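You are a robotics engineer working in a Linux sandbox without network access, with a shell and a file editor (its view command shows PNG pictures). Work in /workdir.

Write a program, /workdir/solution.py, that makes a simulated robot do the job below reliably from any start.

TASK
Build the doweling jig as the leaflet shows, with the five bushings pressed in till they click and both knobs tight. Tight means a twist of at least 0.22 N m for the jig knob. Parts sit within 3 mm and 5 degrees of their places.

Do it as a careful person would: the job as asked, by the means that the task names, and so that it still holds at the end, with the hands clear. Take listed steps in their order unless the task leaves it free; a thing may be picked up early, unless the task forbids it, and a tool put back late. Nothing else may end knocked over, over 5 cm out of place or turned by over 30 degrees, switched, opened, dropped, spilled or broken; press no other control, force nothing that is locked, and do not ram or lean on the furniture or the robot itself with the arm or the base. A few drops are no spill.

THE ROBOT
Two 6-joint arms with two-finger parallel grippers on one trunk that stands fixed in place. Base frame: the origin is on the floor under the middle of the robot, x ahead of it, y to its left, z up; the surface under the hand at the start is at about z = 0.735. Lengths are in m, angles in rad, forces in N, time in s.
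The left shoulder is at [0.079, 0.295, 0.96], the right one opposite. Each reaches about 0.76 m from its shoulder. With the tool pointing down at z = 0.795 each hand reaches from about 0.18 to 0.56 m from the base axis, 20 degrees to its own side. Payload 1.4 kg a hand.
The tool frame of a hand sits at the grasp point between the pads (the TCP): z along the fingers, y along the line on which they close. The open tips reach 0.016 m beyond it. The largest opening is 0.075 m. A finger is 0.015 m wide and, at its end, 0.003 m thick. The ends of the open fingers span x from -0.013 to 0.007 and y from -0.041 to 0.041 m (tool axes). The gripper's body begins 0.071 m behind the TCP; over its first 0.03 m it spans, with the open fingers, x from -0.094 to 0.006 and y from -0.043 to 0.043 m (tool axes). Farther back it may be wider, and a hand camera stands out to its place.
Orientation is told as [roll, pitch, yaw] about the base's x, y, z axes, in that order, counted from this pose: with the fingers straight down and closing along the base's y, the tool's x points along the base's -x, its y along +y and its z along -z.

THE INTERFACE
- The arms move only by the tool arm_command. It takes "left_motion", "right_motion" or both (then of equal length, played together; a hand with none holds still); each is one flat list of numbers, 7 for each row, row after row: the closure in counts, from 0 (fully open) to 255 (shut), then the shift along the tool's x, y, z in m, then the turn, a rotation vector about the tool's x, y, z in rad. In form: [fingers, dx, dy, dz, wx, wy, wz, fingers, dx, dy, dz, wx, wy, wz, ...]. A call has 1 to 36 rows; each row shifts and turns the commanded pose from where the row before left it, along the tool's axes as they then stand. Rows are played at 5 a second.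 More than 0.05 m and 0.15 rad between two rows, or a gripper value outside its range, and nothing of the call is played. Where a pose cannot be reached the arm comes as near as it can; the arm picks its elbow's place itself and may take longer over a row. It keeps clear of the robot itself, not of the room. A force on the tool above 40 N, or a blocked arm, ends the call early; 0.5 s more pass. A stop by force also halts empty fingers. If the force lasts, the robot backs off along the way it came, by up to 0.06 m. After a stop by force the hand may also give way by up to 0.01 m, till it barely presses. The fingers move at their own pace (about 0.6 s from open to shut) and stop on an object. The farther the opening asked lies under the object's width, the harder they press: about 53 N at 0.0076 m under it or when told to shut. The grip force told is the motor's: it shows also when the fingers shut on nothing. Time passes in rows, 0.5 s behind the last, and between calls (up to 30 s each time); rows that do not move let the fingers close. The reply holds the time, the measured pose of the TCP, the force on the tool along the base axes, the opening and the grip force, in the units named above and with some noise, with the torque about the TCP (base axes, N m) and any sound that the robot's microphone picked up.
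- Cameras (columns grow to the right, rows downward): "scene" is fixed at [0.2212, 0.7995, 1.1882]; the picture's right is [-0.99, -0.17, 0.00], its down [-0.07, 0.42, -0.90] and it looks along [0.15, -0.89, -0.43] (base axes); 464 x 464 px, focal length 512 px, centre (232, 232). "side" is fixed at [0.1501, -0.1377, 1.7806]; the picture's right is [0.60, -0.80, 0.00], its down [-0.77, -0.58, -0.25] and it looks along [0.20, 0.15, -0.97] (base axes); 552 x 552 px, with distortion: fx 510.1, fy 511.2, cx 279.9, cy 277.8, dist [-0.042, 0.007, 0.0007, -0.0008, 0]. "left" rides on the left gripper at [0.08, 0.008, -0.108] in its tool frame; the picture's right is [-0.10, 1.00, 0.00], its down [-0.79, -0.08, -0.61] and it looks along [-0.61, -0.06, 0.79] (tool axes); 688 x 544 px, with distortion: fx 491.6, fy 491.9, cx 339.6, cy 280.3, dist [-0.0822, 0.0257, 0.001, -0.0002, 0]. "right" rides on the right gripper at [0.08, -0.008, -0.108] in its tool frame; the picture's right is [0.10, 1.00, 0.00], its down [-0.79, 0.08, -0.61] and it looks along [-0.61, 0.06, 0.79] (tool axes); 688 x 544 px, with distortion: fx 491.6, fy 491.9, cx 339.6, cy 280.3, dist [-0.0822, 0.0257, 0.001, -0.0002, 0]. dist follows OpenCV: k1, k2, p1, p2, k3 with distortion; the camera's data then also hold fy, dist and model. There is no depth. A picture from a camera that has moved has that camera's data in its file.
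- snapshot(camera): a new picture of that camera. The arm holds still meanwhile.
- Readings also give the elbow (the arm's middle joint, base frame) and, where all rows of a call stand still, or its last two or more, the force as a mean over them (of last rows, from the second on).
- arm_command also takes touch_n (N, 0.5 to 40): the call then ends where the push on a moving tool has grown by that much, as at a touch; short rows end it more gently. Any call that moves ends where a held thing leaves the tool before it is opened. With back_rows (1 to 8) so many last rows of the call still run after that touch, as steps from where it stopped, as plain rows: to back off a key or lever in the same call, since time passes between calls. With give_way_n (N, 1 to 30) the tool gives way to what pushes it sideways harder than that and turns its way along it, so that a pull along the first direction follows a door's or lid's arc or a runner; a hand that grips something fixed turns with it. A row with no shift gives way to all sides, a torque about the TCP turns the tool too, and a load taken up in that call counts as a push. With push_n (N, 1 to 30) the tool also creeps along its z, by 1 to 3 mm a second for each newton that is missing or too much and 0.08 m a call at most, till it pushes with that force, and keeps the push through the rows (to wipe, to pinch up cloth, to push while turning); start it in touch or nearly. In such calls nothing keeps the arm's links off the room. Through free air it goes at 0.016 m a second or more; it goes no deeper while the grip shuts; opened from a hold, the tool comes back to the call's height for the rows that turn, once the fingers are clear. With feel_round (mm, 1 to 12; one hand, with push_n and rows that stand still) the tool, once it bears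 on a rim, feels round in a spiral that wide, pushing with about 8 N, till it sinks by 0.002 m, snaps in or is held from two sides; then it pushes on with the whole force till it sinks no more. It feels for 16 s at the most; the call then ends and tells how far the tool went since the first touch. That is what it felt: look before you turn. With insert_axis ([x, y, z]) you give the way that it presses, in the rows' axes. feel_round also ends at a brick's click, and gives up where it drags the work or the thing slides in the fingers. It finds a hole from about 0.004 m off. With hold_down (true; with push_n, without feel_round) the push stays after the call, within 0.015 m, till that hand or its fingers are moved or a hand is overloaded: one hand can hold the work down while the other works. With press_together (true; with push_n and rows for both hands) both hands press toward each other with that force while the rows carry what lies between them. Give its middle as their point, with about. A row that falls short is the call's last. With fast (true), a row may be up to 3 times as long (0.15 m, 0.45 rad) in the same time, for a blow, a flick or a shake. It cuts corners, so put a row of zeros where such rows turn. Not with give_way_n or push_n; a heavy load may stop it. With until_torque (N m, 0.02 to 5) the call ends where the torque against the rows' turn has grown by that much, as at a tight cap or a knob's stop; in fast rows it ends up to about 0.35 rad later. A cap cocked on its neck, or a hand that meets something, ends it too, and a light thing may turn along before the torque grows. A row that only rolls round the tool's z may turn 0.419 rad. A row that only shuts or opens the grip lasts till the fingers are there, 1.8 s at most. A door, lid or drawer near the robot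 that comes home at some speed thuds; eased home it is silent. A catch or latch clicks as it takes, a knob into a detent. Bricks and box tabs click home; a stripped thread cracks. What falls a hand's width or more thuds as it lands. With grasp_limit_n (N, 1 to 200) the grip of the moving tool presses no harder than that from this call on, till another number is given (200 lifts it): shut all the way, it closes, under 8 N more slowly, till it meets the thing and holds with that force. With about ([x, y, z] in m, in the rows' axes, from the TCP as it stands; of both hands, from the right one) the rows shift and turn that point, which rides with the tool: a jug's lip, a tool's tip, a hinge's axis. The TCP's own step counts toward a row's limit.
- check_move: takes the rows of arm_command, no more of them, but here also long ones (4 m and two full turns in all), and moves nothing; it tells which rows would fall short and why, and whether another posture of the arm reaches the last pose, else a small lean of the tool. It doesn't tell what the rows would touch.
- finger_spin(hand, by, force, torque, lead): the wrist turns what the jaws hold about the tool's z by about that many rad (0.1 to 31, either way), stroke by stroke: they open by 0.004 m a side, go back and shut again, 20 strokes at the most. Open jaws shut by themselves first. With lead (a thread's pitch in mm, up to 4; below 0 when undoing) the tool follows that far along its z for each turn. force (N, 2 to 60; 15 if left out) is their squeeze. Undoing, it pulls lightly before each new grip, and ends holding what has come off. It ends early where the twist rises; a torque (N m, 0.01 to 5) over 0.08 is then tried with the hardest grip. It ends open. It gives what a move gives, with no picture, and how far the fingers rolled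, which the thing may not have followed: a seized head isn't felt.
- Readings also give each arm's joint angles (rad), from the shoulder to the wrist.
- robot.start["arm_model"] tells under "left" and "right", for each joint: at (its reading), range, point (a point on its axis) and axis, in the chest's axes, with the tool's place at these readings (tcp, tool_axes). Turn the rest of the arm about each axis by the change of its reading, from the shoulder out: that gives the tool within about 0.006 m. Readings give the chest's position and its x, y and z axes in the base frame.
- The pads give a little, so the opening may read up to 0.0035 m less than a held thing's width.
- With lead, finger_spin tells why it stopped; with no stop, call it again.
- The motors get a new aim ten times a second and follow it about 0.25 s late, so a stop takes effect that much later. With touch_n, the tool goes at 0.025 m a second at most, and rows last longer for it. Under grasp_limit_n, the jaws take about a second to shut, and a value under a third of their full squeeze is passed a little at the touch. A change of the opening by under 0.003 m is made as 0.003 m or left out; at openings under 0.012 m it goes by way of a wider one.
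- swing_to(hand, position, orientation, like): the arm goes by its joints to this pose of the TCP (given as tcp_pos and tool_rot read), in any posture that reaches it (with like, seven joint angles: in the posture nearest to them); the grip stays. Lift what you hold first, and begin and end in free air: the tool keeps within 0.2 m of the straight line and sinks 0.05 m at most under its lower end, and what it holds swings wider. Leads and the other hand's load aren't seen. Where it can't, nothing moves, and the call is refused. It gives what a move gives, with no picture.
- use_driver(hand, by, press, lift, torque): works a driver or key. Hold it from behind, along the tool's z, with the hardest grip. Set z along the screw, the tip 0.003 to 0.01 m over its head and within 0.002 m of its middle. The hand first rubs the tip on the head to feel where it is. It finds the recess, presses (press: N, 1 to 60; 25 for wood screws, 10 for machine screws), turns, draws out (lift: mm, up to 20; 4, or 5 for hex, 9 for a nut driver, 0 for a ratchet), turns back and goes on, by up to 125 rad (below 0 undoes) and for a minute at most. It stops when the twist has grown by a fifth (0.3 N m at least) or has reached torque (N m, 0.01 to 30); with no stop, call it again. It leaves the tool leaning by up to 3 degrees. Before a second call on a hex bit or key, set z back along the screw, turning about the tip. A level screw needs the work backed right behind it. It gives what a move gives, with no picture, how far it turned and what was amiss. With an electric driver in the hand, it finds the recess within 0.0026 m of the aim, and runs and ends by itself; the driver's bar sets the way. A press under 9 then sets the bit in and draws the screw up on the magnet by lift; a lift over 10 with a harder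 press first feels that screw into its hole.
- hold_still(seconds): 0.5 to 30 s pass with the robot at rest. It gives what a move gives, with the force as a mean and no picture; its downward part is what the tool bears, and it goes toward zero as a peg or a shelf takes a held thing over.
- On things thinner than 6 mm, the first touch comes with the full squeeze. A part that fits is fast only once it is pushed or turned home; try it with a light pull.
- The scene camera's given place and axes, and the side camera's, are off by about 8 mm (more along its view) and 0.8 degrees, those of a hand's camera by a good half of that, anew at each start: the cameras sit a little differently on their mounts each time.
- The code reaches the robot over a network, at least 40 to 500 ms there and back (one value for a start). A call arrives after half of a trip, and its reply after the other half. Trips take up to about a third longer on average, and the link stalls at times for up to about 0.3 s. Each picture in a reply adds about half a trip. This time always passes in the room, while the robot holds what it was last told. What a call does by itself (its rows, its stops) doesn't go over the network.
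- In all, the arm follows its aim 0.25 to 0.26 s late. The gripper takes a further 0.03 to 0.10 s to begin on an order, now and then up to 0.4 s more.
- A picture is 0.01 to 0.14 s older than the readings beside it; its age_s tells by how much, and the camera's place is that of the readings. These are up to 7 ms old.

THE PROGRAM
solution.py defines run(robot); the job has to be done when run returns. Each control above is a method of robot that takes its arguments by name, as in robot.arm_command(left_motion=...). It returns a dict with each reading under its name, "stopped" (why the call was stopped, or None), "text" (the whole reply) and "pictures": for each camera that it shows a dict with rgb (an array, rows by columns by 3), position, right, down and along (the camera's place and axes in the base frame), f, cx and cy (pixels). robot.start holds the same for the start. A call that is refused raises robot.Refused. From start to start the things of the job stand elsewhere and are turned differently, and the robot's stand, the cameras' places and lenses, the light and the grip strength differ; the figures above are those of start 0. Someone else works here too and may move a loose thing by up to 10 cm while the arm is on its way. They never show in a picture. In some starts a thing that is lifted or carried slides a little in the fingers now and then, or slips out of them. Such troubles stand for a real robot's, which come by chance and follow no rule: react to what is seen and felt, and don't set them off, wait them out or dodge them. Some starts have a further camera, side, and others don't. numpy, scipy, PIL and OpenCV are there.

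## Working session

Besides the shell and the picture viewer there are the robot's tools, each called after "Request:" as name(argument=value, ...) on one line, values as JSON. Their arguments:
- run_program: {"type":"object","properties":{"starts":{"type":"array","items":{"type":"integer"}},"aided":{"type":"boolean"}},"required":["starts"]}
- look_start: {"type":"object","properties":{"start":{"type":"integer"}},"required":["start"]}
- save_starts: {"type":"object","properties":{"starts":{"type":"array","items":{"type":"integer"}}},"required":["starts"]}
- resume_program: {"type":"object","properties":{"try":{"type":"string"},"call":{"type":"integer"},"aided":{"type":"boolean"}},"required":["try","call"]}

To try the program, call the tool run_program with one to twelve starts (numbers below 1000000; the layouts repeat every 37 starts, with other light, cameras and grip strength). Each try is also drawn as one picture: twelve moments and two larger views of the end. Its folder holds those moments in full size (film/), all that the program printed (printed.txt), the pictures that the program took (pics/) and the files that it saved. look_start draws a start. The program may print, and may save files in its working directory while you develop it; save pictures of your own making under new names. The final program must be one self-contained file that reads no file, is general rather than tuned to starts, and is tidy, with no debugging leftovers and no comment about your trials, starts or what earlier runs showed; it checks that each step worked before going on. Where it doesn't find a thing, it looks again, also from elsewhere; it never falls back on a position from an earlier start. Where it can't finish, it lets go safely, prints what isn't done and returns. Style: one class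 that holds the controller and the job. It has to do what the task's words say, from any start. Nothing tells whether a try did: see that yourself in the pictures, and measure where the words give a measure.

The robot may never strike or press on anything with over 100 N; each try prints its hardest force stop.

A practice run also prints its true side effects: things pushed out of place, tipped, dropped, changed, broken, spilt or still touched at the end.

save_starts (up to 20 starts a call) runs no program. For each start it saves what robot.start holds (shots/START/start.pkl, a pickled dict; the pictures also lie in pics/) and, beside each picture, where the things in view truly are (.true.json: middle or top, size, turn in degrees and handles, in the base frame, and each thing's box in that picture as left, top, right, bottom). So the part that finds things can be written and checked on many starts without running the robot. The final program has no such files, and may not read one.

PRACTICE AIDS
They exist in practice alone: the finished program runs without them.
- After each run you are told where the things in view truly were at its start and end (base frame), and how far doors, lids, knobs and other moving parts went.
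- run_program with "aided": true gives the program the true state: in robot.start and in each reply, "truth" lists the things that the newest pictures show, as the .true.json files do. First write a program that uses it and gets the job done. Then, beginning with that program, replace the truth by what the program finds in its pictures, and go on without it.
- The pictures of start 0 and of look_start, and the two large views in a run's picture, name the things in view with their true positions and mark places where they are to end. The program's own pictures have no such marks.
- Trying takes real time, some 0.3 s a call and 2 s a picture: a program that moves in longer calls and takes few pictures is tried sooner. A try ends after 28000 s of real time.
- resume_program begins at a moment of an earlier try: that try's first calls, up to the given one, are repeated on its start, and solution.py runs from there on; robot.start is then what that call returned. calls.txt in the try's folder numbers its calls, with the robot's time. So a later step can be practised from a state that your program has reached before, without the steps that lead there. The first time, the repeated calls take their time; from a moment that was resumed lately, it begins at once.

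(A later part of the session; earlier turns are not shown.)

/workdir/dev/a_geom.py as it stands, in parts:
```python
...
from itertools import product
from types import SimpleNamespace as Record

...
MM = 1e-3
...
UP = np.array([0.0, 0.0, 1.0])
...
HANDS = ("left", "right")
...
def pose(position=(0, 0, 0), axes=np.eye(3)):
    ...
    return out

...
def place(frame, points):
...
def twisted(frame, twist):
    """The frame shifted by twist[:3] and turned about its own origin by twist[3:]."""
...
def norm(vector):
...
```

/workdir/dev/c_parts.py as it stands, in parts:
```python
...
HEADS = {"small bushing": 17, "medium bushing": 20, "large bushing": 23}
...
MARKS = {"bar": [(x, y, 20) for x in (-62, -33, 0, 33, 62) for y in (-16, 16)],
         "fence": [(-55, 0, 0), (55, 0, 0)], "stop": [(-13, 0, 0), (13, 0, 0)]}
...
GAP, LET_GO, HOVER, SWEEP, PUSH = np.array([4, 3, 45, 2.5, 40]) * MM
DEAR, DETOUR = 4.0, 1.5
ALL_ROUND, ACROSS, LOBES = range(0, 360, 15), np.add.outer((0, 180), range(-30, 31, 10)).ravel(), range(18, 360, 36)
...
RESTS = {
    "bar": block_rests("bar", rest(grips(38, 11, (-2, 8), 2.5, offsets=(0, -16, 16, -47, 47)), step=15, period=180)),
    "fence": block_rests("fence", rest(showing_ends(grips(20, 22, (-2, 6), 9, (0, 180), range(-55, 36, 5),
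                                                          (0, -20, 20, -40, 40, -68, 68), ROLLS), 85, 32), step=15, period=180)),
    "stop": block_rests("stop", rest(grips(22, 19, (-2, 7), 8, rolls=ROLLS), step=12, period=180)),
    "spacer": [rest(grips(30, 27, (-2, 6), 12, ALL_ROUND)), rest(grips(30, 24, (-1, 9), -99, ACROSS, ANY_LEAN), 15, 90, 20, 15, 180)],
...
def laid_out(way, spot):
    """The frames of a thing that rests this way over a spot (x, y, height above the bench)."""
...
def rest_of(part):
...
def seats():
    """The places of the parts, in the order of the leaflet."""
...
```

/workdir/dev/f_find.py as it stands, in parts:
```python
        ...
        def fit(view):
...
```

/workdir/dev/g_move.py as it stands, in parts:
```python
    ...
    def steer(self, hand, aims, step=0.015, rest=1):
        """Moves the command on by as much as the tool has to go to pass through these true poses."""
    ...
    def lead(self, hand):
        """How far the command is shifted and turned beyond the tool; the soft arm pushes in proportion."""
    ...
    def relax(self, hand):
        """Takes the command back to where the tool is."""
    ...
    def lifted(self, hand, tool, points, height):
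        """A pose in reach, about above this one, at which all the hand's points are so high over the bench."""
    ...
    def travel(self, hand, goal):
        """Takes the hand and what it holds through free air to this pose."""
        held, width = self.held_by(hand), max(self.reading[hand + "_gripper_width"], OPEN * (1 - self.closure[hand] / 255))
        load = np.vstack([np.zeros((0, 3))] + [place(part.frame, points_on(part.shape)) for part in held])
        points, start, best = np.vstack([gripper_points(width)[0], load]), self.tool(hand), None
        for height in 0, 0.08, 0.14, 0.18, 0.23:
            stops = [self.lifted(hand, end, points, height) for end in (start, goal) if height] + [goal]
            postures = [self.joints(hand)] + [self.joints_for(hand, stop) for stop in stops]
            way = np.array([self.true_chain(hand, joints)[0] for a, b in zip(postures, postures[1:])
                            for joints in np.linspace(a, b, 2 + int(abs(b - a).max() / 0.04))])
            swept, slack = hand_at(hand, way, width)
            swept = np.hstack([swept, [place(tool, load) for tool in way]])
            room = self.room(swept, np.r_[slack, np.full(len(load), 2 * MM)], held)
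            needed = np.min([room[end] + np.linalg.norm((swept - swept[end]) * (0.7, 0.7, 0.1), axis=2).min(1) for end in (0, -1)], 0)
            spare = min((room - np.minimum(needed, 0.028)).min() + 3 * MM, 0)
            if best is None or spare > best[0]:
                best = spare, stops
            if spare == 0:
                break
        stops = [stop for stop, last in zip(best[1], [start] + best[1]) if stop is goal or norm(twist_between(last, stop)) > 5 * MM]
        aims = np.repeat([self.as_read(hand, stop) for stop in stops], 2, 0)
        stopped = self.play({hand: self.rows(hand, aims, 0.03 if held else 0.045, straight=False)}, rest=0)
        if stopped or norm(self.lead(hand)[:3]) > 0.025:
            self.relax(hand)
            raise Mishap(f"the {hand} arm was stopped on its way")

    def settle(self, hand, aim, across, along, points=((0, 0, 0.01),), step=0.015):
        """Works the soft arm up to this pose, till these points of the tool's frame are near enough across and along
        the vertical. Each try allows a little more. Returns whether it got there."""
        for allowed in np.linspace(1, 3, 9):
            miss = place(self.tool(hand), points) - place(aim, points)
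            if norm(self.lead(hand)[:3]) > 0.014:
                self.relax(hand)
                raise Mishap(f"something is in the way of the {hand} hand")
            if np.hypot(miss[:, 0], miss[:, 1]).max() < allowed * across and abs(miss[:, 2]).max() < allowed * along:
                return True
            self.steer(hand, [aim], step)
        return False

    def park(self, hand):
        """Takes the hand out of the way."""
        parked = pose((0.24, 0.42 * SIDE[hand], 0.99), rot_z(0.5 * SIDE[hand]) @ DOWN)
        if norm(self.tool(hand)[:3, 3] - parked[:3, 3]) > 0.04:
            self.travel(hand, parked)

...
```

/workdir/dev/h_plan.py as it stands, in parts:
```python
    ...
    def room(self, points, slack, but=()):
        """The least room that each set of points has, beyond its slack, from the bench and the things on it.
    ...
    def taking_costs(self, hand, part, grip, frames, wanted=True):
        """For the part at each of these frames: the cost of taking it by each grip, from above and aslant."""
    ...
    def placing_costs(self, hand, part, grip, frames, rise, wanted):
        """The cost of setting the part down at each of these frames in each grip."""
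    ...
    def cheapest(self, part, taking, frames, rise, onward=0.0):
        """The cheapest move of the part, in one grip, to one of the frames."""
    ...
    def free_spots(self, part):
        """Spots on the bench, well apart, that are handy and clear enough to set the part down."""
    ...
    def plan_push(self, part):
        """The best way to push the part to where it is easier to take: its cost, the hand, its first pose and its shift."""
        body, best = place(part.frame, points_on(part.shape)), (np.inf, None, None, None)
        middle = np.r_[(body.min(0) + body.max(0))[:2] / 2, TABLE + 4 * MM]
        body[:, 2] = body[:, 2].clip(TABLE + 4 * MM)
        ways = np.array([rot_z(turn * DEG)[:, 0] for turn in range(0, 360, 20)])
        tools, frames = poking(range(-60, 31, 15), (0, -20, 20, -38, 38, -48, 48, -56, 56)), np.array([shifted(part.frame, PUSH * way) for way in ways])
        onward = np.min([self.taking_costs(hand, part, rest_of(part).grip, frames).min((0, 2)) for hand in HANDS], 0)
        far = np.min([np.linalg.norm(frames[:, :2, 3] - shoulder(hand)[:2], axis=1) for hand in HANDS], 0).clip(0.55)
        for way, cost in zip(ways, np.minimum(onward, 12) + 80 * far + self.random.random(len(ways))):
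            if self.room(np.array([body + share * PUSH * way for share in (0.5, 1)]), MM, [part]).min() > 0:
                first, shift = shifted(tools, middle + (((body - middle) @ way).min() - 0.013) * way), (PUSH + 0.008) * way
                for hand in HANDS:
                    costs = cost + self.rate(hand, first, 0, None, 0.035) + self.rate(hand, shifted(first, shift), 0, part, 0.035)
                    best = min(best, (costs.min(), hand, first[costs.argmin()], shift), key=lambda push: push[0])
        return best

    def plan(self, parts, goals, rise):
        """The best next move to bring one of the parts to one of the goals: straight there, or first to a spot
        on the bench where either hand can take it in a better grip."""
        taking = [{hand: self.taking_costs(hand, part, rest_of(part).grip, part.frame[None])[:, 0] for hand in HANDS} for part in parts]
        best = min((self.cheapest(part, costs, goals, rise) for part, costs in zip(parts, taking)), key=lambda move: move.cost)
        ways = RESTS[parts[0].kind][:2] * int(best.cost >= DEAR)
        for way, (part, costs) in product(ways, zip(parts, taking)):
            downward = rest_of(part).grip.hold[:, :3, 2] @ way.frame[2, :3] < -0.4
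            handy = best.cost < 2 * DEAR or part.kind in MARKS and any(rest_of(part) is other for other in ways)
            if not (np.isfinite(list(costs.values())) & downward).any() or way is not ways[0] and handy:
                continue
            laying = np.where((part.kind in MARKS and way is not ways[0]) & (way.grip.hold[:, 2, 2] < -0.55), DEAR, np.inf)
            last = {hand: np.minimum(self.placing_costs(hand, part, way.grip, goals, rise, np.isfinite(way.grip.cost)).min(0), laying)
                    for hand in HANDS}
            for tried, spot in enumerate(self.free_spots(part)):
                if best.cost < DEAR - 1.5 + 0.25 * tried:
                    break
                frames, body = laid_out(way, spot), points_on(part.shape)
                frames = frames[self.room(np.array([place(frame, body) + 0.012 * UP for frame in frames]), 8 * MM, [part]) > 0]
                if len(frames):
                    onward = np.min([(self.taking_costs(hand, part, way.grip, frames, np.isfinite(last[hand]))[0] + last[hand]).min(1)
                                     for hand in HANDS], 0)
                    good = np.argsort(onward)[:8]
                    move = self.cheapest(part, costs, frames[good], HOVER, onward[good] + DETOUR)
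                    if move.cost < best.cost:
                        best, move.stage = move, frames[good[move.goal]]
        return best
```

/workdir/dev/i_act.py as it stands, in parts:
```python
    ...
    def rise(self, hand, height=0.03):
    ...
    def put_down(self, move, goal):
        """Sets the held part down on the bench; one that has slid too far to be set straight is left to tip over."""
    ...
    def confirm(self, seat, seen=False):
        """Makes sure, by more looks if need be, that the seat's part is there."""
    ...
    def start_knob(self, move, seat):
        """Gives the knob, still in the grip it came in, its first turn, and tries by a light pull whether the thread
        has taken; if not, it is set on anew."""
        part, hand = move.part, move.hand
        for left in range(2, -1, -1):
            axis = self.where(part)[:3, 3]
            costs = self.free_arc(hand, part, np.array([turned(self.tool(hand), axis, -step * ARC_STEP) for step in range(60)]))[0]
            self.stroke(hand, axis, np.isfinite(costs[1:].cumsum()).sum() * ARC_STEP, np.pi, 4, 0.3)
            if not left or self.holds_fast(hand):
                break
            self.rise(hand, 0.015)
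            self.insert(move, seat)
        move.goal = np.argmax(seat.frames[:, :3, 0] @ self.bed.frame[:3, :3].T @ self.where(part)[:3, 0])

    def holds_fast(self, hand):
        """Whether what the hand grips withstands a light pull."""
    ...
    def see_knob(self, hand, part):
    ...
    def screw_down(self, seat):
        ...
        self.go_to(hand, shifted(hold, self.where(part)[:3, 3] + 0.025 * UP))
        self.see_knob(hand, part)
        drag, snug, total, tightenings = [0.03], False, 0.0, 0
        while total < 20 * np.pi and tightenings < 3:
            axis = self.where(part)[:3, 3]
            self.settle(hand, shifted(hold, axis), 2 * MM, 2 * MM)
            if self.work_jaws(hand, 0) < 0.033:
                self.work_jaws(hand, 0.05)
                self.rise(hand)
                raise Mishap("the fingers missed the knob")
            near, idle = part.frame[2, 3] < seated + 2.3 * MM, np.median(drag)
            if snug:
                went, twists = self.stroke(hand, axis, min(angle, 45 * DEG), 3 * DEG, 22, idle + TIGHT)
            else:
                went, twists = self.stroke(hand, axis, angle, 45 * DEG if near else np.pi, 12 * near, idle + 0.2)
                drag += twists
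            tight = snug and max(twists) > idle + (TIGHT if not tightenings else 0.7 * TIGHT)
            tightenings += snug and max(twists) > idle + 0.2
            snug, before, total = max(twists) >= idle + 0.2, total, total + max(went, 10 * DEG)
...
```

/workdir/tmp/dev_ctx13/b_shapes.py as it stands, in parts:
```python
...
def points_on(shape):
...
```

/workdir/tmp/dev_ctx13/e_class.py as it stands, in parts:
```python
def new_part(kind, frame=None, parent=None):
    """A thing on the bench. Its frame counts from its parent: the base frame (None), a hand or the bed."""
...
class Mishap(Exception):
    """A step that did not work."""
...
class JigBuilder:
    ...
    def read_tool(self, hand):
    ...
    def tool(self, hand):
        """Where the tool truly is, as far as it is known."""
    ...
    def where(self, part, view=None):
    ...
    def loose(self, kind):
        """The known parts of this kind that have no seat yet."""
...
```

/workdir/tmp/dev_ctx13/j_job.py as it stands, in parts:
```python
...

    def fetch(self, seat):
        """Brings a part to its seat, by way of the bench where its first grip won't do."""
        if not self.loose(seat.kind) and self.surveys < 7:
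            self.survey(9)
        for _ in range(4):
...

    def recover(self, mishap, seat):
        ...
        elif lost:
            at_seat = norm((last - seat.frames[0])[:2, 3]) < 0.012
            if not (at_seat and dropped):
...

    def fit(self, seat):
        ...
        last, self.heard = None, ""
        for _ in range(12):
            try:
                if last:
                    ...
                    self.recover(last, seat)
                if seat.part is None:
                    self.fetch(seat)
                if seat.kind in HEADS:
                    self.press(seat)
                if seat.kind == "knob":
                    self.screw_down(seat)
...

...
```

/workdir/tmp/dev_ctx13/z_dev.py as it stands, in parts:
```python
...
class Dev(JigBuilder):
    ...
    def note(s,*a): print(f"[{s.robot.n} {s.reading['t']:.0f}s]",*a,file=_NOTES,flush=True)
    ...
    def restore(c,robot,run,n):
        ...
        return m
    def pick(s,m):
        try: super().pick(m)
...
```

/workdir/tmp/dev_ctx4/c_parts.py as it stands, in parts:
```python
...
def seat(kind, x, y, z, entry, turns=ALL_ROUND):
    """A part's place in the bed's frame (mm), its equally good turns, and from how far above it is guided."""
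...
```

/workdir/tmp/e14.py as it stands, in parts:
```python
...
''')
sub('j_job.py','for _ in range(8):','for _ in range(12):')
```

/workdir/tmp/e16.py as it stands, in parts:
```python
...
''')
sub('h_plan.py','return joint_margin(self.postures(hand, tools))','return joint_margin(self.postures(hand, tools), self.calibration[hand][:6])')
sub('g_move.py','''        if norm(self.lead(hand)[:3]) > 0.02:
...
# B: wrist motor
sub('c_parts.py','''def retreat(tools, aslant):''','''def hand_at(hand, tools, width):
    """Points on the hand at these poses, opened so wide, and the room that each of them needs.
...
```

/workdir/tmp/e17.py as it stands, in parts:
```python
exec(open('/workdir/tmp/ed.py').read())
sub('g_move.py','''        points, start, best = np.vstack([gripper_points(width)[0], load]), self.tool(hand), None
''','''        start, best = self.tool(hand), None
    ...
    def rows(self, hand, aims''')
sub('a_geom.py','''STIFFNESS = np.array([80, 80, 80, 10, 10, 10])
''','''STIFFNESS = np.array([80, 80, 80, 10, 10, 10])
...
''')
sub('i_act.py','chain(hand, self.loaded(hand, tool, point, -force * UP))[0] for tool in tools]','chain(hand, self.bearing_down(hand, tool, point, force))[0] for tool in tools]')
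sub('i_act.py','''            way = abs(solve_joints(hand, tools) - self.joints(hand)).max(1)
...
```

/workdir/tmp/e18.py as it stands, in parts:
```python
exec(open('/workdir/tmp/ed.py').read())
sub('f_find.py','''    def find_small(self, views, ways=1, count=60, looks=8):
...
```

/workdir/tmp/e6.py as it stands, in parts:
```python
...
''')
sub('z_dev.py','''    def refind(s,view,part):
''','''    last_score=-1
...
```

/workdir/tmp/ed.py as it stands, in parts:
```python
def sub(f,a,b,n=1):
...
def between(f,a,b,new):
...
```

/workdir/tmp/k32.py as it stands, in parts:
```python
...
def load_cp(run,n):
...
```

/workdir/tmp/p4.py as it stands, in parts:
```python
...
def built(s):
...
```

```bash
cd /workdir; export OMP_NUM_THREADS=1; cp -r dev tmp/dev_ctx13b; cat > tmp/e19.py <<'E'
exec(open('/workdir/tmp/ed.py').read())
# settle
between('g_move.py','''        for allowed in np.linspace(1, 3, 9):''','''    def park(''','''        for allowed in np.linspace(1, 3, 9):
            miss = place(self.tool(hand), points) - place(aim, points)
            miss = max(np.hypot(miss[:, 0], miss[:, 1]).max() / across, abs(miss[:, 2]).max() / along)
            if norm(self.lead(hand)[:3]) > 0.014:
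                self.relax(hand)
                if miss > 3:
                    raise Mishap(f"something is in the way of the {hand} hand")
                return True
            if miss < allowed:
                return True
            self.steer(hand, [aim], step)
        return False

''')
# travel: ramps, and the command's reckoning
sub('g_move.py','''        for height in 0, 0.08, 0.14, 0.18, 0.23:
            stops = [self.lifted(hand, end, points, height) for end in (start, goal) if height] + [goal]
''','''        for heights in [(0, 0), (0.08, 0.08)] + [(0, 0.14), (0, 0.17)] * len(held) + [(0.14, 0.14), (0.18, 0.18), (0.23, 0.23)]:
            stops = [self.lifted(hand, end, points, height) for end, height in zip((start, goal), heights) if height] + [goal]
''')
sub('g_move.py','''        """Takes the hand and what it holds through free air to this pose."""''','''        """Takes the hand and what it holds through free air to this pose, by the lowest way that is clear."""''')
sub('g_move.py','''            raise Mishap(f"the {hand} arm was stopped on its way")
''','''            raise Mishap(f"the {hand} arm was stopped on its way")
        if norm(self.lead(hand)[:3]) > 7 * MM:
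            # In free air so large a lead is an error in reckoning the command, as a stop leaves one.
            self.command[hand] = twisted(self.read_tool(hand), 0.3 * self.lead(hand))
''')
# planning
sub('h_plan.py','''        for way, cost in zip(ways, np.minimum(onward, 12) + 80 * far + self.random.random(len(ways))):
            if self.room(''','''        for way, cost in zip(ways, np.minimum(onward, 12) + 80 * far + self.random.random(len(ways))):
            if (way[0] > 0 or middle[0] > 0.26) and self.room(''')
between('h_plan.py','''    def plan(self, parts, goals, rise):''',None,'''    def taking_now(self, part):
        return {hand: self.taking_costs(hand, part, rest_of(part).grip, part.frame[None])[:, 0] for hand in HANDS}

    def plan_stage(self, part, taking, way, spot, last):
        """The cheapest move of the part to a spot on the bench, to rest this way, given the cost of each grip from there on."""
        frames, body = laid_out(way, spot), points_on(part.shape)
        frames = frames[self.room(np.array([place(frame, body) + 0.012 * UP for frame in frames]), 8 * MM, [part]) > 0]
        if not len(frames):
            return Record(cost=np.inf)
        onward = np.min([(self.taking_costs(hand, part, way.grip, frames, np.isfinite(last[hand]))[0] + last[hand]).min(1)
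                         for hand in HANDS], 0)
        good = np.argsort(onward)[:8]
        move = self.cheapest(part, taking, frames[good], HOVER, onward[good] + DETOUR)
        move.stage = frames[good[move.goal]] if np.isfinite(move.cost) else None
        return move

    def plan(self, parts, goals, rise):
        """The best next move to bring one of the parts to one of the goals: straight there, or first to a spot
        on the bench where either hand can take it in a better grip, as a toppled knob should be."""
        taking = [self.taking_now(part) for part in parts]
        best = min((self.cheapest(part, costs, goals, rise, DEAR * (part.kind == "knob" and part.frame[2, 2] < 0.9))
                    for part, costs in zip(parts, taking)), key=COST)
        ways = RESTS[parts[0].kind][:2] * int(best.cost >= DEAR)
        for way, (part, costs) in product(ways, zip(parts, taking)):
            downward = rest_of(part).grip.hold[:, :3, 2] @ way.frame[2, :3] < -0.4
            handy = best.cost < 2 * DEAR or part.kind in MARKS and any(rest_of(part) is other for other in ways)
            if not (np.isfinite(list(costs.values())) & downward).any() or way is not ways[0] and handy:
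                continue
            laying = np.where((part.kind in MARKS and way is not ways[0]) & (way.grip.hold[:, 2, 2] < -0.55), DEAR, np.inf)
            last = {hand: np.minimum(self.placing_costs(hand, part, way.grip, goals, rise, np.isfinite(way.grip.cost)).min(0), laying)
                    for hand in HANDS}
            for tried, spot in enumerate(self.free_spots(part)):
                if best.cost >= DEAR - 1.5 + 0.25 * tried:
                    best = min(best, self.plan_stage(part, costs, way, spot, last), key=COST)
        return best

    def plan_aside(self, part):
        """A move to a free spot, if the part would be much harder to take once the jig is built."""
        taking, known, way, moves = self.taking_now(part), self.parts, rest_of(part), [Record(cost=np.inf)]
        self.parts = known + [new_part(seat.kind, seat.frames[0], self.bed) for seat in self.seats if not seat.done]
        if np.min(list(self.taking_now(part).values())) > max(np.min(list(taking.values())) + 1, 2.5):
            last = dict.fromkeys(HANDS, np.where(way.grip.firm, 0.0, np.inf))
            moves += [self.plan_stage(part, taking, way, spot, last) for spot in self.free_spots(part)[:4]]
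        self.parts = known
        return min(moves, key=COST)
''')
sub('a_geom.py','''from types import''','''from operator import attrgetter
from types import''')
sub('c_parts.py','DEAR, DETOUR = 4.0, 1.5','DEAR, DETOUR, COST = 4.0, 1.5, attrgetter("cost")')
# job
sub('j_job.py','''    def fetch(self, seat):''','''    def move_aside(self):
        """Moves to free spots those parts that the bar would put out of reach."""
        for part in [part for kind in (*HEADS, "washer", "knob") for part in self.loose(kind)]:
            move = self.plan_aside(part)
            if np.isfinite(move.cost):
                self.pick(move)
                self.put_down(move, move.stage)

    def fetch(self, seat):''')
sub('j_job.py','''        for _ in range(12):
            try:''','''        for attempt in range(12):
            try:''')
sub('j_job.py','''                if seat.part is None:
                    self.fetch(seat)
''','''                if seat.part is None:
                    if seat.kind == "bar" and attempt < 4:
                        self.move_aside()
                    self.fetch(seat)
''')
sub('j_job.py','at_seat = norm((last - seat.frames[0])[:2, 3]) < 0.012','at_seat = lost.kind == seat.kind and norm((last - seat.frames[0])[:2, 3]) < 0.012')
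# knob
sub('i_act.py','''            if not left or self.holds_fast(hand):
                break
''','''            if self.holds_fast(hand):
                break
            if not left:
                raise Mishap("the knob's thread did not take")
''')
sub('i_act.py','''                self.rise(hand)
                raise Mishap("the fingers missed the knob")''','''                self.rise(hand)
                self.confirm(seat, self.see_knob(hand, part) > 0.45)
                raise Mishap("the fingers missed the knob")''')
sub('z_dev.py','''    def pick(s,m):''','''    def plan_aside(s,part):
        t=_time.time(); m=super().plan_aside(part)
        if np.isfinite(m.cost): s.note('aside',part.kind,m.hand,f'{m.cost:.1f}',part.frame[:2,3],m.stage[:2,3],f'{_time.time()-t:.0f}s')
        return m
    def pick(s,m):''')
E
python3 tmp/e19.py; cat > tmp/k33.py <<'E'
__name__='x'
exec(open('/workdir/tmp/k32.py').read())
for d in sys.argv[1:]:
    run=os.path.basename(d); n=[int(l[1:].split()[0]) for l in open(d+'/notes.txt') if 'checkpoint bar' in l]
    if not n: continue
    J=load_cp(run,n[0]); t=time.time(); out=[]
    for p in [p for k in (*HEADS,'washer','knob') for p in J.loose(k)]:
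        m=J.plan_aside(p)
        if np.isfinite(m.cost): out.append(f'{p.kind} {p.frame[:2,3]} -> {m.stage[:2,3]} {m.hand} {m.cost:.1f}')
    print(run,int(run.split('start')[1])%37,f'{time.time()-t:.0f}s',out,flush=True)
E
(python3 tmp/k33.py runs/027_* > tmp/o1.txt 2>&1 &); python3 tmp/k33.py runs/024_* runs/022_start24; sleep 5; cat tmp/o1.txt
```

```text
024_start111 0 7s []
024_start114 3 4s []
024_start116 5 4s []
024_start117 6 5s []
024_start119 8 7s []
024_start124 13 7s []
024_start125 14 6s []
024_start128 17 6s []
024_start131 20 4s []
024_start140 29 8s []
024_start141 30 6s []
024_start143 32 7s ['knob [ 0.18 -0.02] -> [ 0.31 -0.33] right 4.0']
022_start24 24 6s []
027_start117 6 6s []
027_start150 2 5s []
027_start151 3 4s []
027_start152 4 5s []
027_start155 7 6s []
027_start157 9 7s ['knob [ 0.19 -0.07] -> [ 0.4  -0.26] right 2.4']
027_start163 15 7s []
027_start167 19 4s []
027_start177 29 8s []
027_start180 32 8s ['knob [ 0.18 -0.02] -> [ 0.31 -0.33] right 7.0']
027_start183 35 6s []
027_start184 36 4s []
```

```bash
cd /workdir; export OMP_NUM_THREADS=1; cat > tmp/k34.py <<'E'
__name__='x'
exec(open('/workdir/tmp/k32.py').read())
for d in sys.argv[1:]:
    run=os.path.basename(d); n=[int(l[1:].split()[0]) for l in open(d+'/notes.txt') if 'checkpoint bar' in l]
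    if not n: continue
    J=load_cp(run,n[0]); out=[]
    for p in [p for k in (*HEADS,'washer','knob') for p in J.loose(k)]:
        a=np.min(list(J.taking_now(p).values())); known=J.parts
        J.parts = known + [new_part(seat.kind, seat.frames[0], J.bed) for seat in J.seats if not seat.done]
        b=np.min(list(J.taking_now(p).values())); J.parts=known
        if b>1.8: out.append(f'{p.kind[:6]} {p.frame[:2,3]} {a:.1f}>{b:.1f}')
    print(run,int(run.split('start')[1])%37,out,flush=True)
E
(python3 tmp/k34.py runs/027_* > tmp/o1.txt 2>&1 &); python3 tmp/k34.py runs/024_start1{11,16,19,24,25,28,31,40,41} runs/022_start24 runs/023_*; sleep 5; cat tmp/o1.txt
```

```text
024_start111 0 ['small  [ 0.58 -0.05] 2.5>2.5']
024_start116 5 ['medium [0.67 0.12] 2.3>2.3']
024_start119 8 []
024_start124 13 []
024_start125 14 []
024_start128 17 []
024_start131 20 ['medium [0.63 0.07] 2.1>2.1']
024_start140 29 ['washer [ 0.18 -0.14] 3.4>3.4']
024_start141 30 ['large  [ 0.63 -0.02] 2.4>2.4']
022_start24 24 ['washer [0.18 0.03] 3.3>3.3']
023_start27 27 ['medium [ 0.66 -0.04] 7.5>7.5']
023_start3 3 ['medium [ 0.71 -0.21] inf>inf', 'large  [0.71 0.11] 3.9>3.9']
023_start45 8 []
023_start47 10 []
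023_start49 12 []
023_start50 13 []
023_start51 14 []
023_start53 16 []
023_start55 18 ['small  [0.65 0.11] 3.9>3.9', 'washer [ 0.68 -0.28] 2.3>2.3']
023_start65 28 ['medium [0.7  0.01] inf>inf', 'medium [0.63 0.  ] 3.5>3.5']
023_start71 34 ['medium [0.69 0.13] 5.1>5.1', 'medium [0.71 0.19] 3.9>3.9']
023_start77 3 ['medium [ 0.71 -0.21] inf>inf', 'large  [0.71 0.11] 3.9>3.9']
027_start117 6 ['washer [ 0.19 -0.41] 3.0>3.0']
027_start150 2 ['washer [ 0.61 -0.01] 3.6>3.6']
027_start151 3 ['medium [ 0.71 -0.21] inf>inf', 'large  [0.72 0.11] 4.1>4.1']
027_start152 4 ['small  [ 0.63 -0.08] 2.6>2.6']
027_start155 7 []
027_start157 9 ['knob [ 0.19 -0.07] 0.5>3.3']
027_start163 15 ['medium [ 0.63 -0.03] 4.8>4.8']
027_start167 19 ['medium [0.65 0.11] 2.6>2.6']
027_start177 29 ['washer [ 0.18 -0.14] 3.4>3.4']
027_start180 32 ['knob [ 0.18 -0.02] 4.9>inf']
027_start183 35 []
027_start184 36 ['medium [0.59 0.  ] 2.1>2.3', 'medium [0.62 0.11] 1.9>1.9']
```

```bash
cd /workdir; cat > dev/x_res.py <<'E'
def run(robot):
    import traceback
    J=Dev.restore(robot,'027_start180',172)
    try:
        for seat in J.seats[:6]: J.fit(seat)
    except Exception: print(traceback.format_exc()[-700:])
E
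./mk.sh x_res; free -m; cat dev/d_image.py
```

```text
               total        used        free      shared  buff/cache   available
Mem:            3984         415        3152          13         687        3569
Swap:              0           0           0
# ---------------------------------------------------------------- pictures

TONES = np.array([[0.3, 0.5, 0.2], [0.55, -0.55, 0.0], [0.25, 0.25, -0.5]], np.float32).T
TINTS = np.array([[0.3, 0.5, 0.2], [1, -1, 0], [0, 1, -1]]).T
VIVID = np.float32([1, 5, 5])
FAINT_EDGE = 0.02
SWELL = 0.7  # by how many pixels light and blur may make a thing look larger or smaller


def develop(picture):
    """A view: the undistorted picture with its brightness and colour channels."""
    lens = np.array([[picture["f"], 0, picture["cx"]], [0, picture.get("fy", picture["f"]), picture["cy"]], [0, 0, 1]])
    rgb = cv2.undistort(np.ascontiguousarray(picture["rgb"]), lens, np.array(picture.get("dist", np.zeros(5)), float))
    grey = np.median(rgb[::8, ::8], (0, 1)) + 1
    tones = cv2.GaussianBlur(np.float32(rgb * (grey.mean() / grey)) @ TONES, (0, 0), 0.8)
    return Record(rgb=rgb, tones=tones, focal=np.diag(lens)[:2], centre=lens[:2, 2], fields={},
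                  free=np.ones(rgb.shape[:2], np.uint8))


def project(view, camera, points):
    seen = local(camera, points)
    return seen[..., :2] / np.maximum(seen[..., 2:], 1e-3) * view.focal + view.centre


def sample(image, pixels, blend=cv2.INTER_LINEAR):
    """The image's values at the pixels (rows by columns by 2); zero outside of it."""
    return cv2.remap(image, pixels.astype(np.float32).clip(-1e4, 1e4), None, blend)


def edge_weight(strength):
    return strength**2 / (strength**2 + FAINT_EDGE**2)


def edge_field(view, blur):
    """Sharp edges as vectors at twice the angle of their normal, spread by blur pixels. Colour counts for more than
    brightness: it tells steel from the bench, and shadows have none."""
    if not view.fields:
        gain = 0.125 * VIVID / (view.tones[..., :1] + 30)
        gx, gy = cv2.Sobel(view.tones, -1, 1, 0) * gain, cv2.Sobel(view.tones, -1, 0, 1) * gain
        field = np.dstack([(gx * gx - gy * gy).sum(2), 2 * (gx * gy).sum(2)])
        size, angle = np.linalg.norm(field, axis=2)**0.5 + 1e-6, np.arctan2(field[..., 1], field[..., 0]) / 2
        grid, step = np.dstack(np.indices(size.shape)[::-1]), np.dstack([np.cos(angle), np.sin(angle)])
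        beside = np.array([sample(size, grid + away * step) for away in (-1, 1, -3, 3)])
        sharp = (size - beside[2:].min(0)).clip(0) * (size >= beside[:2].max(0))
        view.fields[0] = field * (view.free * edge_weight(sharp) / size**2)[..., None]
    if blur not in view.fields:
        view.fields[blur] = cv2.GaussianBlur(view.fields[0], (0, 0), blur) * np.float32(3.5 * blur)
    return view.fields[blur]


def field_score(view, blur, pixels, normals):
    """For each row of pixels: how well they lie on edges that have these normals."""
    found = sample(edge_field(view, blur), pixels)
    return (found[..., 0] * (normals[:, 0]**2 - normals[:, 1]**2) + found[..., 1] * 2 * normals.prod(1)).clip(-0.2, 1).mean(-1)


def find_edges(view, pixels, normals, reach):
    """For each pixel: how far along its normal the best edge within reach lies, and that edge's weight."""
    steps = np.arange(-reach - 1, reach + 1.1, 0.5)
    across = pixels[:, None] + steps[:, None] * normals[:, None]
    profile = sum(sample(view.tones, across + k * (normals[:, ::-1] * (-1, 1))[:, None]) for k in (-1.3, 0, 1.3)) / 3
    slope = np.linalg.norm(profile[:, 2:] - profile[:, :-2], axis=2)
    before, middle, after, steps = slope[:, :-2], slope[:, 1:-1], slope[:, 2:], steps[2:-2]
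    weight = edge_weight(middle / (profile[:, 2:-2, 0] + 30)) * ((middle >= before) & (middle > after))
    best = np.arange(len(pixels)), (weight * middle**0.3 * np.exp(-0.5 * (steps / reach)**2)).argmax(1)
    bend = np.minimum(before[best] - 2 * middle[best] + after[best], -1e-6)
    return steps[best[1]] + np.clip(0.25 * (before[best] - after[best]) / bend, -0.3, 0.3), weight[best]


def pixel_motion(view, camera, points):
    """How the pixels of points in the base frame move (n x 2 x 6) with a motion (v, w) of these points."""
    seen = local(camera, points)
    slope = np.concatenate([np.tile(np.eye(2), (len(seen), 1, 1)), -(seen[:, :2] / seen[:, 2:])[..., None]], 2)
    slope = slope * (view.focal / seen[:, 2:])[..., None] @ camera[:3, :3].T
    return np.concatenate([slope, np.cross(points[:, None], slope)], 2)


def trace(view, camera, frame, points, tangents):
    """Edge points of a frame: their places in the base frame, their pixels and their normals in the picture."""
    points = place(frame, points)
    pixels = project(view, camera, points)
    along = project(view, camera, points + 1e-5 * tangents @ frame[:3, :3].T) - pixels
    return points, pixels, along[:, ::-1] * (-1, 1) / (np.linalg.norm(along, axis=1, keepdims=True) + 1e-15)


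def in_view(view, pixels):
    return sample(view.free, pixels[None], cv2.INTER_NEAREST)[0] > 0


def paint_out(free, pixels, rim):
    hull = cv2.convexHull(pixels.clip(-5000, 5000).round().astype(np.int32))
    cv2.fillConvexPoly(free, hull, 0)
    cv2.polylines(free, [hull], True, 0, rim)


def best_shift(view, pixels, normals, modes, random):
    """Anneals the amounts of the modes (n x 2 x k, pixels for one sigma each) that best lay the points on edges."""
    size = np.sqrt((modes**2).sum(1).mean(0)) + 1e-9
    blur = max([1] + [b for b in (2, 4, 8) if b < 0.5 * size.max()])
    tries, spread = np.zeros((1, len(size))), np.full(len(size), 1.3)
    while True:
        for count in 1200, 400:
            parents = tries[random.integers(len(tries), size=count)]
            tries = np.vstack([tries, parents + spread * random.standard_normal(parents.shape)])
            score = field_score(view, blur, pixels + np.einsum("nik,tk->tni", modes, tries, optimize=True), normals)
            tries = tries[np.argsort(0.004 * (tries**2).sum(1) - score)[:30]]
            spread = np.minimum(0.7 * blur / size, 0.7)
        if blur == 1:
            return tries[0]
        blur //= 2


# A map of the bench from above, in cells of 2.5 mm.
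CELL = 2.5 * MM
BENCH = np.dstack(np.meshgrid(np.arange(0.11, 0.86, CELL), np.arange(-0.74, 0.48, CELL), indexing="ij"))


def bench_at(height):
    return np.dstack([BENCH, np.full(BENCH.shape[:2], TABLE + height)])


def footprint_peaks(values, known, size, yaws, count):
    """The best places (score, x, y, yaw) for a rectangle that is high in the map and low all around."""
    half = int((np.hypot(*size) / 2 + 0.022) / CELL)
    cells = np.dstack(np.mgrid[-half:half + 1, -half:half + 1]) * CELL
    best, best_yaw = np.full(values.shape, -9.0), np.zeros(values.shape)
    for yaw in yaws:
        gap = (abs(cells @ rot_z(yaw)[:2, :2]) - np.array(size) / 2).max(2)
        inner, outer = gap < 0, (gap > 0.007) & (gap < 0.02)
        kernel = (inner / inner.sum() - outer / outer.sum()).astype(np.float32)
        score = cv2.filter2D(((values - 0.3) * known).astype(np.float32), -1, kernel, borderType=cv2.BORDER_CONSTANT)
        best, best_yaw = np.maximum(best, score), np.where(score > best, yaw, best_yaw)
    peaks = np.argwhere(best >= cv2.dilate(best, np.ones((9, 9))))
    return sorted(((best[i, j], *BENCH[i, j], best_yaw[i, j]) for i, j in peaks if best[i, j] > 0.1), reverse=True)[:count]


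def blobs(bench, wanted):
    """The spots (x, y, 0) in the wanted part of the map where something small lies on plain bench, best first."""
    radius = np.hypot(*np.mgrid[-20:21, -20:21]) * CELL

    def mean(values, window):
        total, count = (cv2.filter2D(np.float32(layer * bench.known), -1, window / window.sum()) for layer in (values, 1))
        return total / (count + 0.1)

    def lone(values, size, near, far):
        plain = np.maximum(bench.edgy, bench.solid) < 0.25
        return mean(values, np.exp(-(radius / size)**4)) * mean(plain, (radius > near) & (radius < far)).clip(0)**0.5

    score = np.maximum(lone(0.2 * bench.solid + 0.8 * bench.edgy, 0.014, 0.022, 0.035), 0.8 * lone(bench.solid, 0.02, 0.036, 0.05))
    peaks = np.argwhere((score >= cv2.dilate(score, np.ones((11, 11)))) & (score > 0.2) & wanted)
    return [np.r_[BENCH[i, j], 0] for i, j in sorted(peaks, key=lambda peak: -score[tuple(peak)])]


def leaflet_in(bench, behind):
    """The frame of the leaflet, which leans back from a long pale edge beyond this x, or None."""
    cells, best = np.dstack(np.mgrid[-45:46, -100:101]) * CELL, (0.3, None)
    for yaw in np.arange(-24, 25, 1.5) * DEG:
        back, along = np.moveaxis(cells @ rot_z(yaw)[:2, :2], 2, 0)
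        sheet = (back > 0) & (back < 0.015) & (abs(along) < 0.21)
        around = (back > -0.02) & (back < 0.015) & (abs(along) < 0.24) & ~sheet
        score = cv2.filter2D(np.float32(bench.pale), -1, sheet / sheet.sum() - around / around.sum(), borderType=cv2.BORDER_CONSTANT)
        score *= BENCH[..., 0] > behind
        if score.max() > best[0]:
            foot = pose((*BENCH[np.unravel_index(score.argmax(), score.shape)], TABLE), rot_z(yaw) @ rot_y(25 * DEG))
            best = score.max(), foot @ pose((0.046, 0, 0))
    return best[1]
```

Request:
resume_program(try="027_start180", call=172, aided=true)

```text
start 180: the program ran to its end; ended at 448 s after 82 calls; force stops 0; side effects: none; picture: runs/028_start180/film.png
truly, at the start (base frame, m): jig bed middle [0.382, -0.04, 0.79], turned -97.0 degrees; jig fence middle [0.518, 0.043, 0.751], turned 98.0 degrees; jig stop middle [0.206, -0.327, 0.749], turned 67.0 degrees; guide bar middle [0.259, -0.022, 0.745], turned -95.0 degrees; turned spacer middle [0.327, 0.161, 0.755], turned -23.0 degrees; thick jig washer middle [0.461, -0.291, 0.739], turned 121.0 degrees; turned spacer middle [0.34, 0.287, 0.755], turned -96.0 degrees; thick jig washer middle [0.407, -0.363, 0.739], turned 73.0 degrees; small drill bushing middle [0.558, 0.212, 0.743], turned -62.0 degrees; medium drill bushing middle [0.204, 0.199, 0.744], turned -72.0 degrees; large drill bushing middle [0.344, 0.218, 0.748], turned -154.0 degrees; medium drill bushing middle [0.21, 0.152, 0.744], turned 164.0 degrees; small drill bushing middle [0.289, 0.308, 0.743], turned -154.0 degrees; jig knob middle [0.186, -0.02, 0.748], turned 177.0 degrees; jig knob middle [0.227, -0.253, 0.748], turned -120.0 degrees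; bushing holder middle [0.428, 0.193, 0.748], turned -97.0 degrees
truly, at the end (base frame, m): jig bed middle [0.382, -0.039, 0.79], turned -96.0 degrees; jig fence middle [0.409, -0.042, 0.783], turned 84.0 degrees; jig stop middle [0.375, 0.031, 0.781], turned -96.0 degrees; guide bar middle [0.375, -0.038, 0.817], turned -96.0 degrees; turned spacer middle [0.362, -0.148, 0.787], turned -41.0 degrees; thick jig washer middle [0.461, -0.291, 0.739], turned 121.0 degrees; turned spacer middle [0.387, 0.071, 0.787], turned 17.0 degrees; thick jig washer middle [0.407, -0.363, 0.739], turned 73.0 degrees; small drill bushing middle [0.382, 0.024, 0.824], turned -153.0 degrees; medium drill bushing middle [0.204, 0.199, 0.744], turned -72.0 degrees; large drill bushing middle [0.344, 0.218, 0.748], turned -154.0 degrees; medium drill bushing middle [0.21, 0.152, 0.744], turned 164.0 degrees; small drill bushing middle [0.289, 0.308, 0.743], turned -154.0 degrees; jig knob middle [0.186, -0.02, 0.748], turned 177.0 degrees; jig knob middle [0.227, -0.253, 0.748], turned -120.0 degrees; bushing holder middle [0.428, 0.193, 0.748], turned -97.0 degrees
Trying again: something is in the way of the right hand.
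```

```bash
cd /workdir; cat runs/028_start180/notes.txt | head -80; cat runs/028_start180/printed.txt; wc -l dev/*.py
```

```text
[172 303s] == checkpoint bar
[172 303s] aside knob right 7.0 [ 0.18 -0.02] [ 0.31 -0.33] 2s
[175 319s]   sight knob 0.83 in tool [-0.   -0.01  0.91] [ 0.97  0.03 -1.48]
[175 319s]   refind knob 0.45 TRUE [0.186, -0.02, 0.748] y177.0 t0
[181 328s]   picked knob width 45.9/38 0.1
[181 328s] MISHAP something is in the way of the right hand
[183 330s] plan bar right cost 0.0 stage False lean 0>0 roll 0 aslant 0 0s
[186 344s]   sight bar 0.97 in tool [ 0.14 -0.13 -0.81] [ 0.02 -0.1   0.14]
[186 344s]   refind bar 1.03 TRUE [0.258, -0.021, 0.745] y-95.0 t0
[193 354s]   picked bar width 37.5/38 50.3
[196 359s]   sight bar 0.87 in tool [ 1.19  0.03 -0.33] [ 0.11 -0.25  0.18]
[198 362s]   sight bar 0.88 in tool [ 1.04  0.08 -0.17] [ 0.08 -0.27  0.15]
[198 362s]   sight bed 0.86 in tool [-1.39 -0.21 -0.41] [ 0.18 -0.06 -0.39]
[198 362s]   sight stop 0.87 in tool [-0.63 -0.44  0.73] [ 0.02  0.09 -0.01]
[198 362s]   sight spacer 0.92 in tool [-0.15 -0.17  0.14] [-0.05 -0.02  0.02]
[198 362s]   sight spacer 0.00 in tool [0. 0. 0.] [0. 0. 0.]
[201 365s]   sight bar 0.82 in tool [ 1.05  0.01 -0.17] [ 0.14 -0.29  0.13]
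[201 365s]   sight bed 0.96 in tool [ 0.39 -1.52 -0.45] [0.16 0.02 0.02]
[201 365s]   sight stop 0.00 in tool [0. 0. 0.] [0. 0. 0.]
[201 365s]   sight spacer 0.00 in tool [0. 0. 0.] [0. 0. 0.]
[201 365s]   sight spacer 0.00 in tool [0. 0. 0.] [0. 0. 0.]
[214 385s]   feed 10 calls from [-0.31  0.12 39.71] [ 0.13  0.02 -0.08] to [ 0.31 -0.43  0.82] [-0.6, -0.2, -0.5] TRUE [0.375, -0.039, 0.819] y-96.0 t1
[214 385s]    track bar bias [0. 0.] 38.6 36.7 34.0 27.9 22.5 S(0.6,0.3)19.4 18.0 S(-2.0,-1.6)10.2 5.9 1.0
[217 387s]   sight bed 0.96 in tool [-0.13 -0.2  -0.01] [ 0.01 -0.04  0.1 ]
[217 387s]   sight stop 0.00 in tool [0. 0. 0.] [0. 0. 0.]
[217 387s]   sight spacer 0.00 in tool [0. 0. 0.] [0. 0. 0.]
[217 387s]   sight spacer 0.00 in tool [0. 0. 0.] [0. 0. 0.]
[217 387s]   sight bar 0.86 in tool [ 0.15 -0.58 -0.19] [-0.11 -0.01 -0.06]
[218 390s] == checkpoint small bushing
[218 390s] plan small bushing left cost 1.5 stage False lean 29>50 roll 0 aslant 0 1s
[222 400s]   sight small bushing 0.77 in tool [-0.16 -0.25  0.34] [0.45 0.03 0.75]
[222 400s]   refind small bushing 1.04 TRUE [0.558, 0.212, 0.743] y-62.0 t79
[229 410s]   picked small bushing width 15.4/17 50.9
[232 416s]   sight small bushing 0.93 in tool [ 0.27  0.14 -0.82] [-0.12 -0.07 -0.14]
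[232 416s]   sight bed 0.90 in tool [-0.96 -0.57  1.11] [ 0.48 -0.14  0.16]
[232 416s]   sight stop 0.91 in tool [-0.25 -0.09  0.51] [-0.01 -0.06 -0.03]
[232 416s]   sight spacer 0.00 in tool [0. 0. 0.] [0. 0. 0.]
[232 416s]   sight spacer 0.00 in tool [0. 0. 0.] [0. 0. 0.]
[232 416s]   sight bar 0.91 in tool [ 0.56 -0.43  0.05] [-0.02  0.01  0.02]
[235 420s]   sight small bushing 0.92 in tool [ 0.3   0.12 -0.85] [-0.07 -0.05 -0.08]
[235 420s]   sight bed 0.93 in tool [ 0.26 -1.    1.08] [ 0.32 -0.03 -0.07]
[235 420s]   sight stop 0.94 in tool [-0.16 -0.14  0.47] [-0.01 -0.03 -0.03]
[235 420s]   sight spacer 0.00 in tool [0. 0. 0.] [0. 0. 0.]
[235 420s]   sight spacer 0.00 in tool [0. 0. 0.] [0. 0. 0.]
[235 420s]   sight bar 0.90 in tool [ 0.17  0.04 -0.13] [ 0.01 -0.01  0.01]
[240 427s]   feed 4 calls from [ 0.41  0.07 18.93] [ 0.1  -0.13 -0.3 ] to [0.59 0.13 5.56] [-1.8, 0.4, 2.6] TRUE [0.382, 0.024, 0.828] y-153.0 t1
[240 427s]    track small bushing bias [0. 0.] 16.8 13.2 7.7 5.6
[243 429s]   sight bed 0.91 in tool [-0.76 -0.49  0.07] [0.04 0.01 0.22]
[243 429s]   sight stop 0.95 in tool [-0.23 -0.12  0.56] [ 0.   -0.07 -0.03]
[243 429s]   sight spacer 0.00 in tool [0. 0. 0.] [0. 0. 0.]
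[243 429s]   sight spacer 0.00 in tool [0. 0. 0.] [0. 0. 0.]
[243 429s]   sight bar 0.87 in tool [ 0.21 -0.06 -0.3 ] [-0.02  0.02  0.  ]
[243 429s]   sight small bushing 0.89 in tool [ 1.17 -0.06 -1.  ] [0. 0. 0.]
[246 436s]   sight bed 0.90 in tool [ 0.81 -0.28  0.3 ] [ 0.03  0.01 -0.07]
[246 436s]   sight stop 0.67 in tool [-0.07 -0.13  0.07] [-0.01 -0.04 -0.08]
[246 436s]   sight spacer 0.00 in tool [0. 0. 0.] [0. 0. 0.]
[246 436s]   sight spacer 0.00 in tool [0. 0. 0.] [0. 0. 0.]
[246 436s]   sight bar 0.83 in tool [-0.28 -0.28 -0.32] [-0.12  0.17  0.11]
[246 436s]   sight small bushing 0.78 in tool [ 0.24 -0.08  0.54] [ 0.   -0.01 -0.  ]
[250 442s]   press 8 [2.0, -1.4, 9.4] [-1.34 -0.9  -1.33] lean 0
[251 444s]   press 16 [-0.2, 1.1, 14.3] [-1.61 -0.13 -2.59] lean 0
[252 445s]   press 22 [-0.1, 0.7, 19.2] [-1.89 -0.43 -3.78] lean 0
[253 446s]   ! arm_command None ['heard: snap']
[253 446s]   press 27 [0.7, 0.0, 25.2] [-3.83  0.25 -6.62] lean 0
Trying again: something is in the way of the right hand.
   172 dev/a_geom.py
   124 dev/b_shapes.py
    72 dev/base.py
   267 dev/c_parts.py
   168 dev/d_image.py
    15 dev/e1.py
    30 dev/e2.py
    31 dev/e3.py
   284 dev/e_class.py
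   224 dev/f_find.py
   174 dev/g_move.py
   158 dev/h_plan.py
   418 dev/i_act.py
   118 dev/j_job.py
    73 dev/lab.py
    40 dev/shapefit.py
   102 dev/vis0.py
     5 dev/x_bias.py
     6 dev/x_full.py
    12 dev/x_hyst.py
    16 dev/x_probe.py
     6 dev/x_res.py
    26 dev/x_servo.py
    14 dev/x_survey.py
    32 dev/x_topple.py
    53 dev/x_try.py
   135 dev/z_dev.py
  2775 total
```

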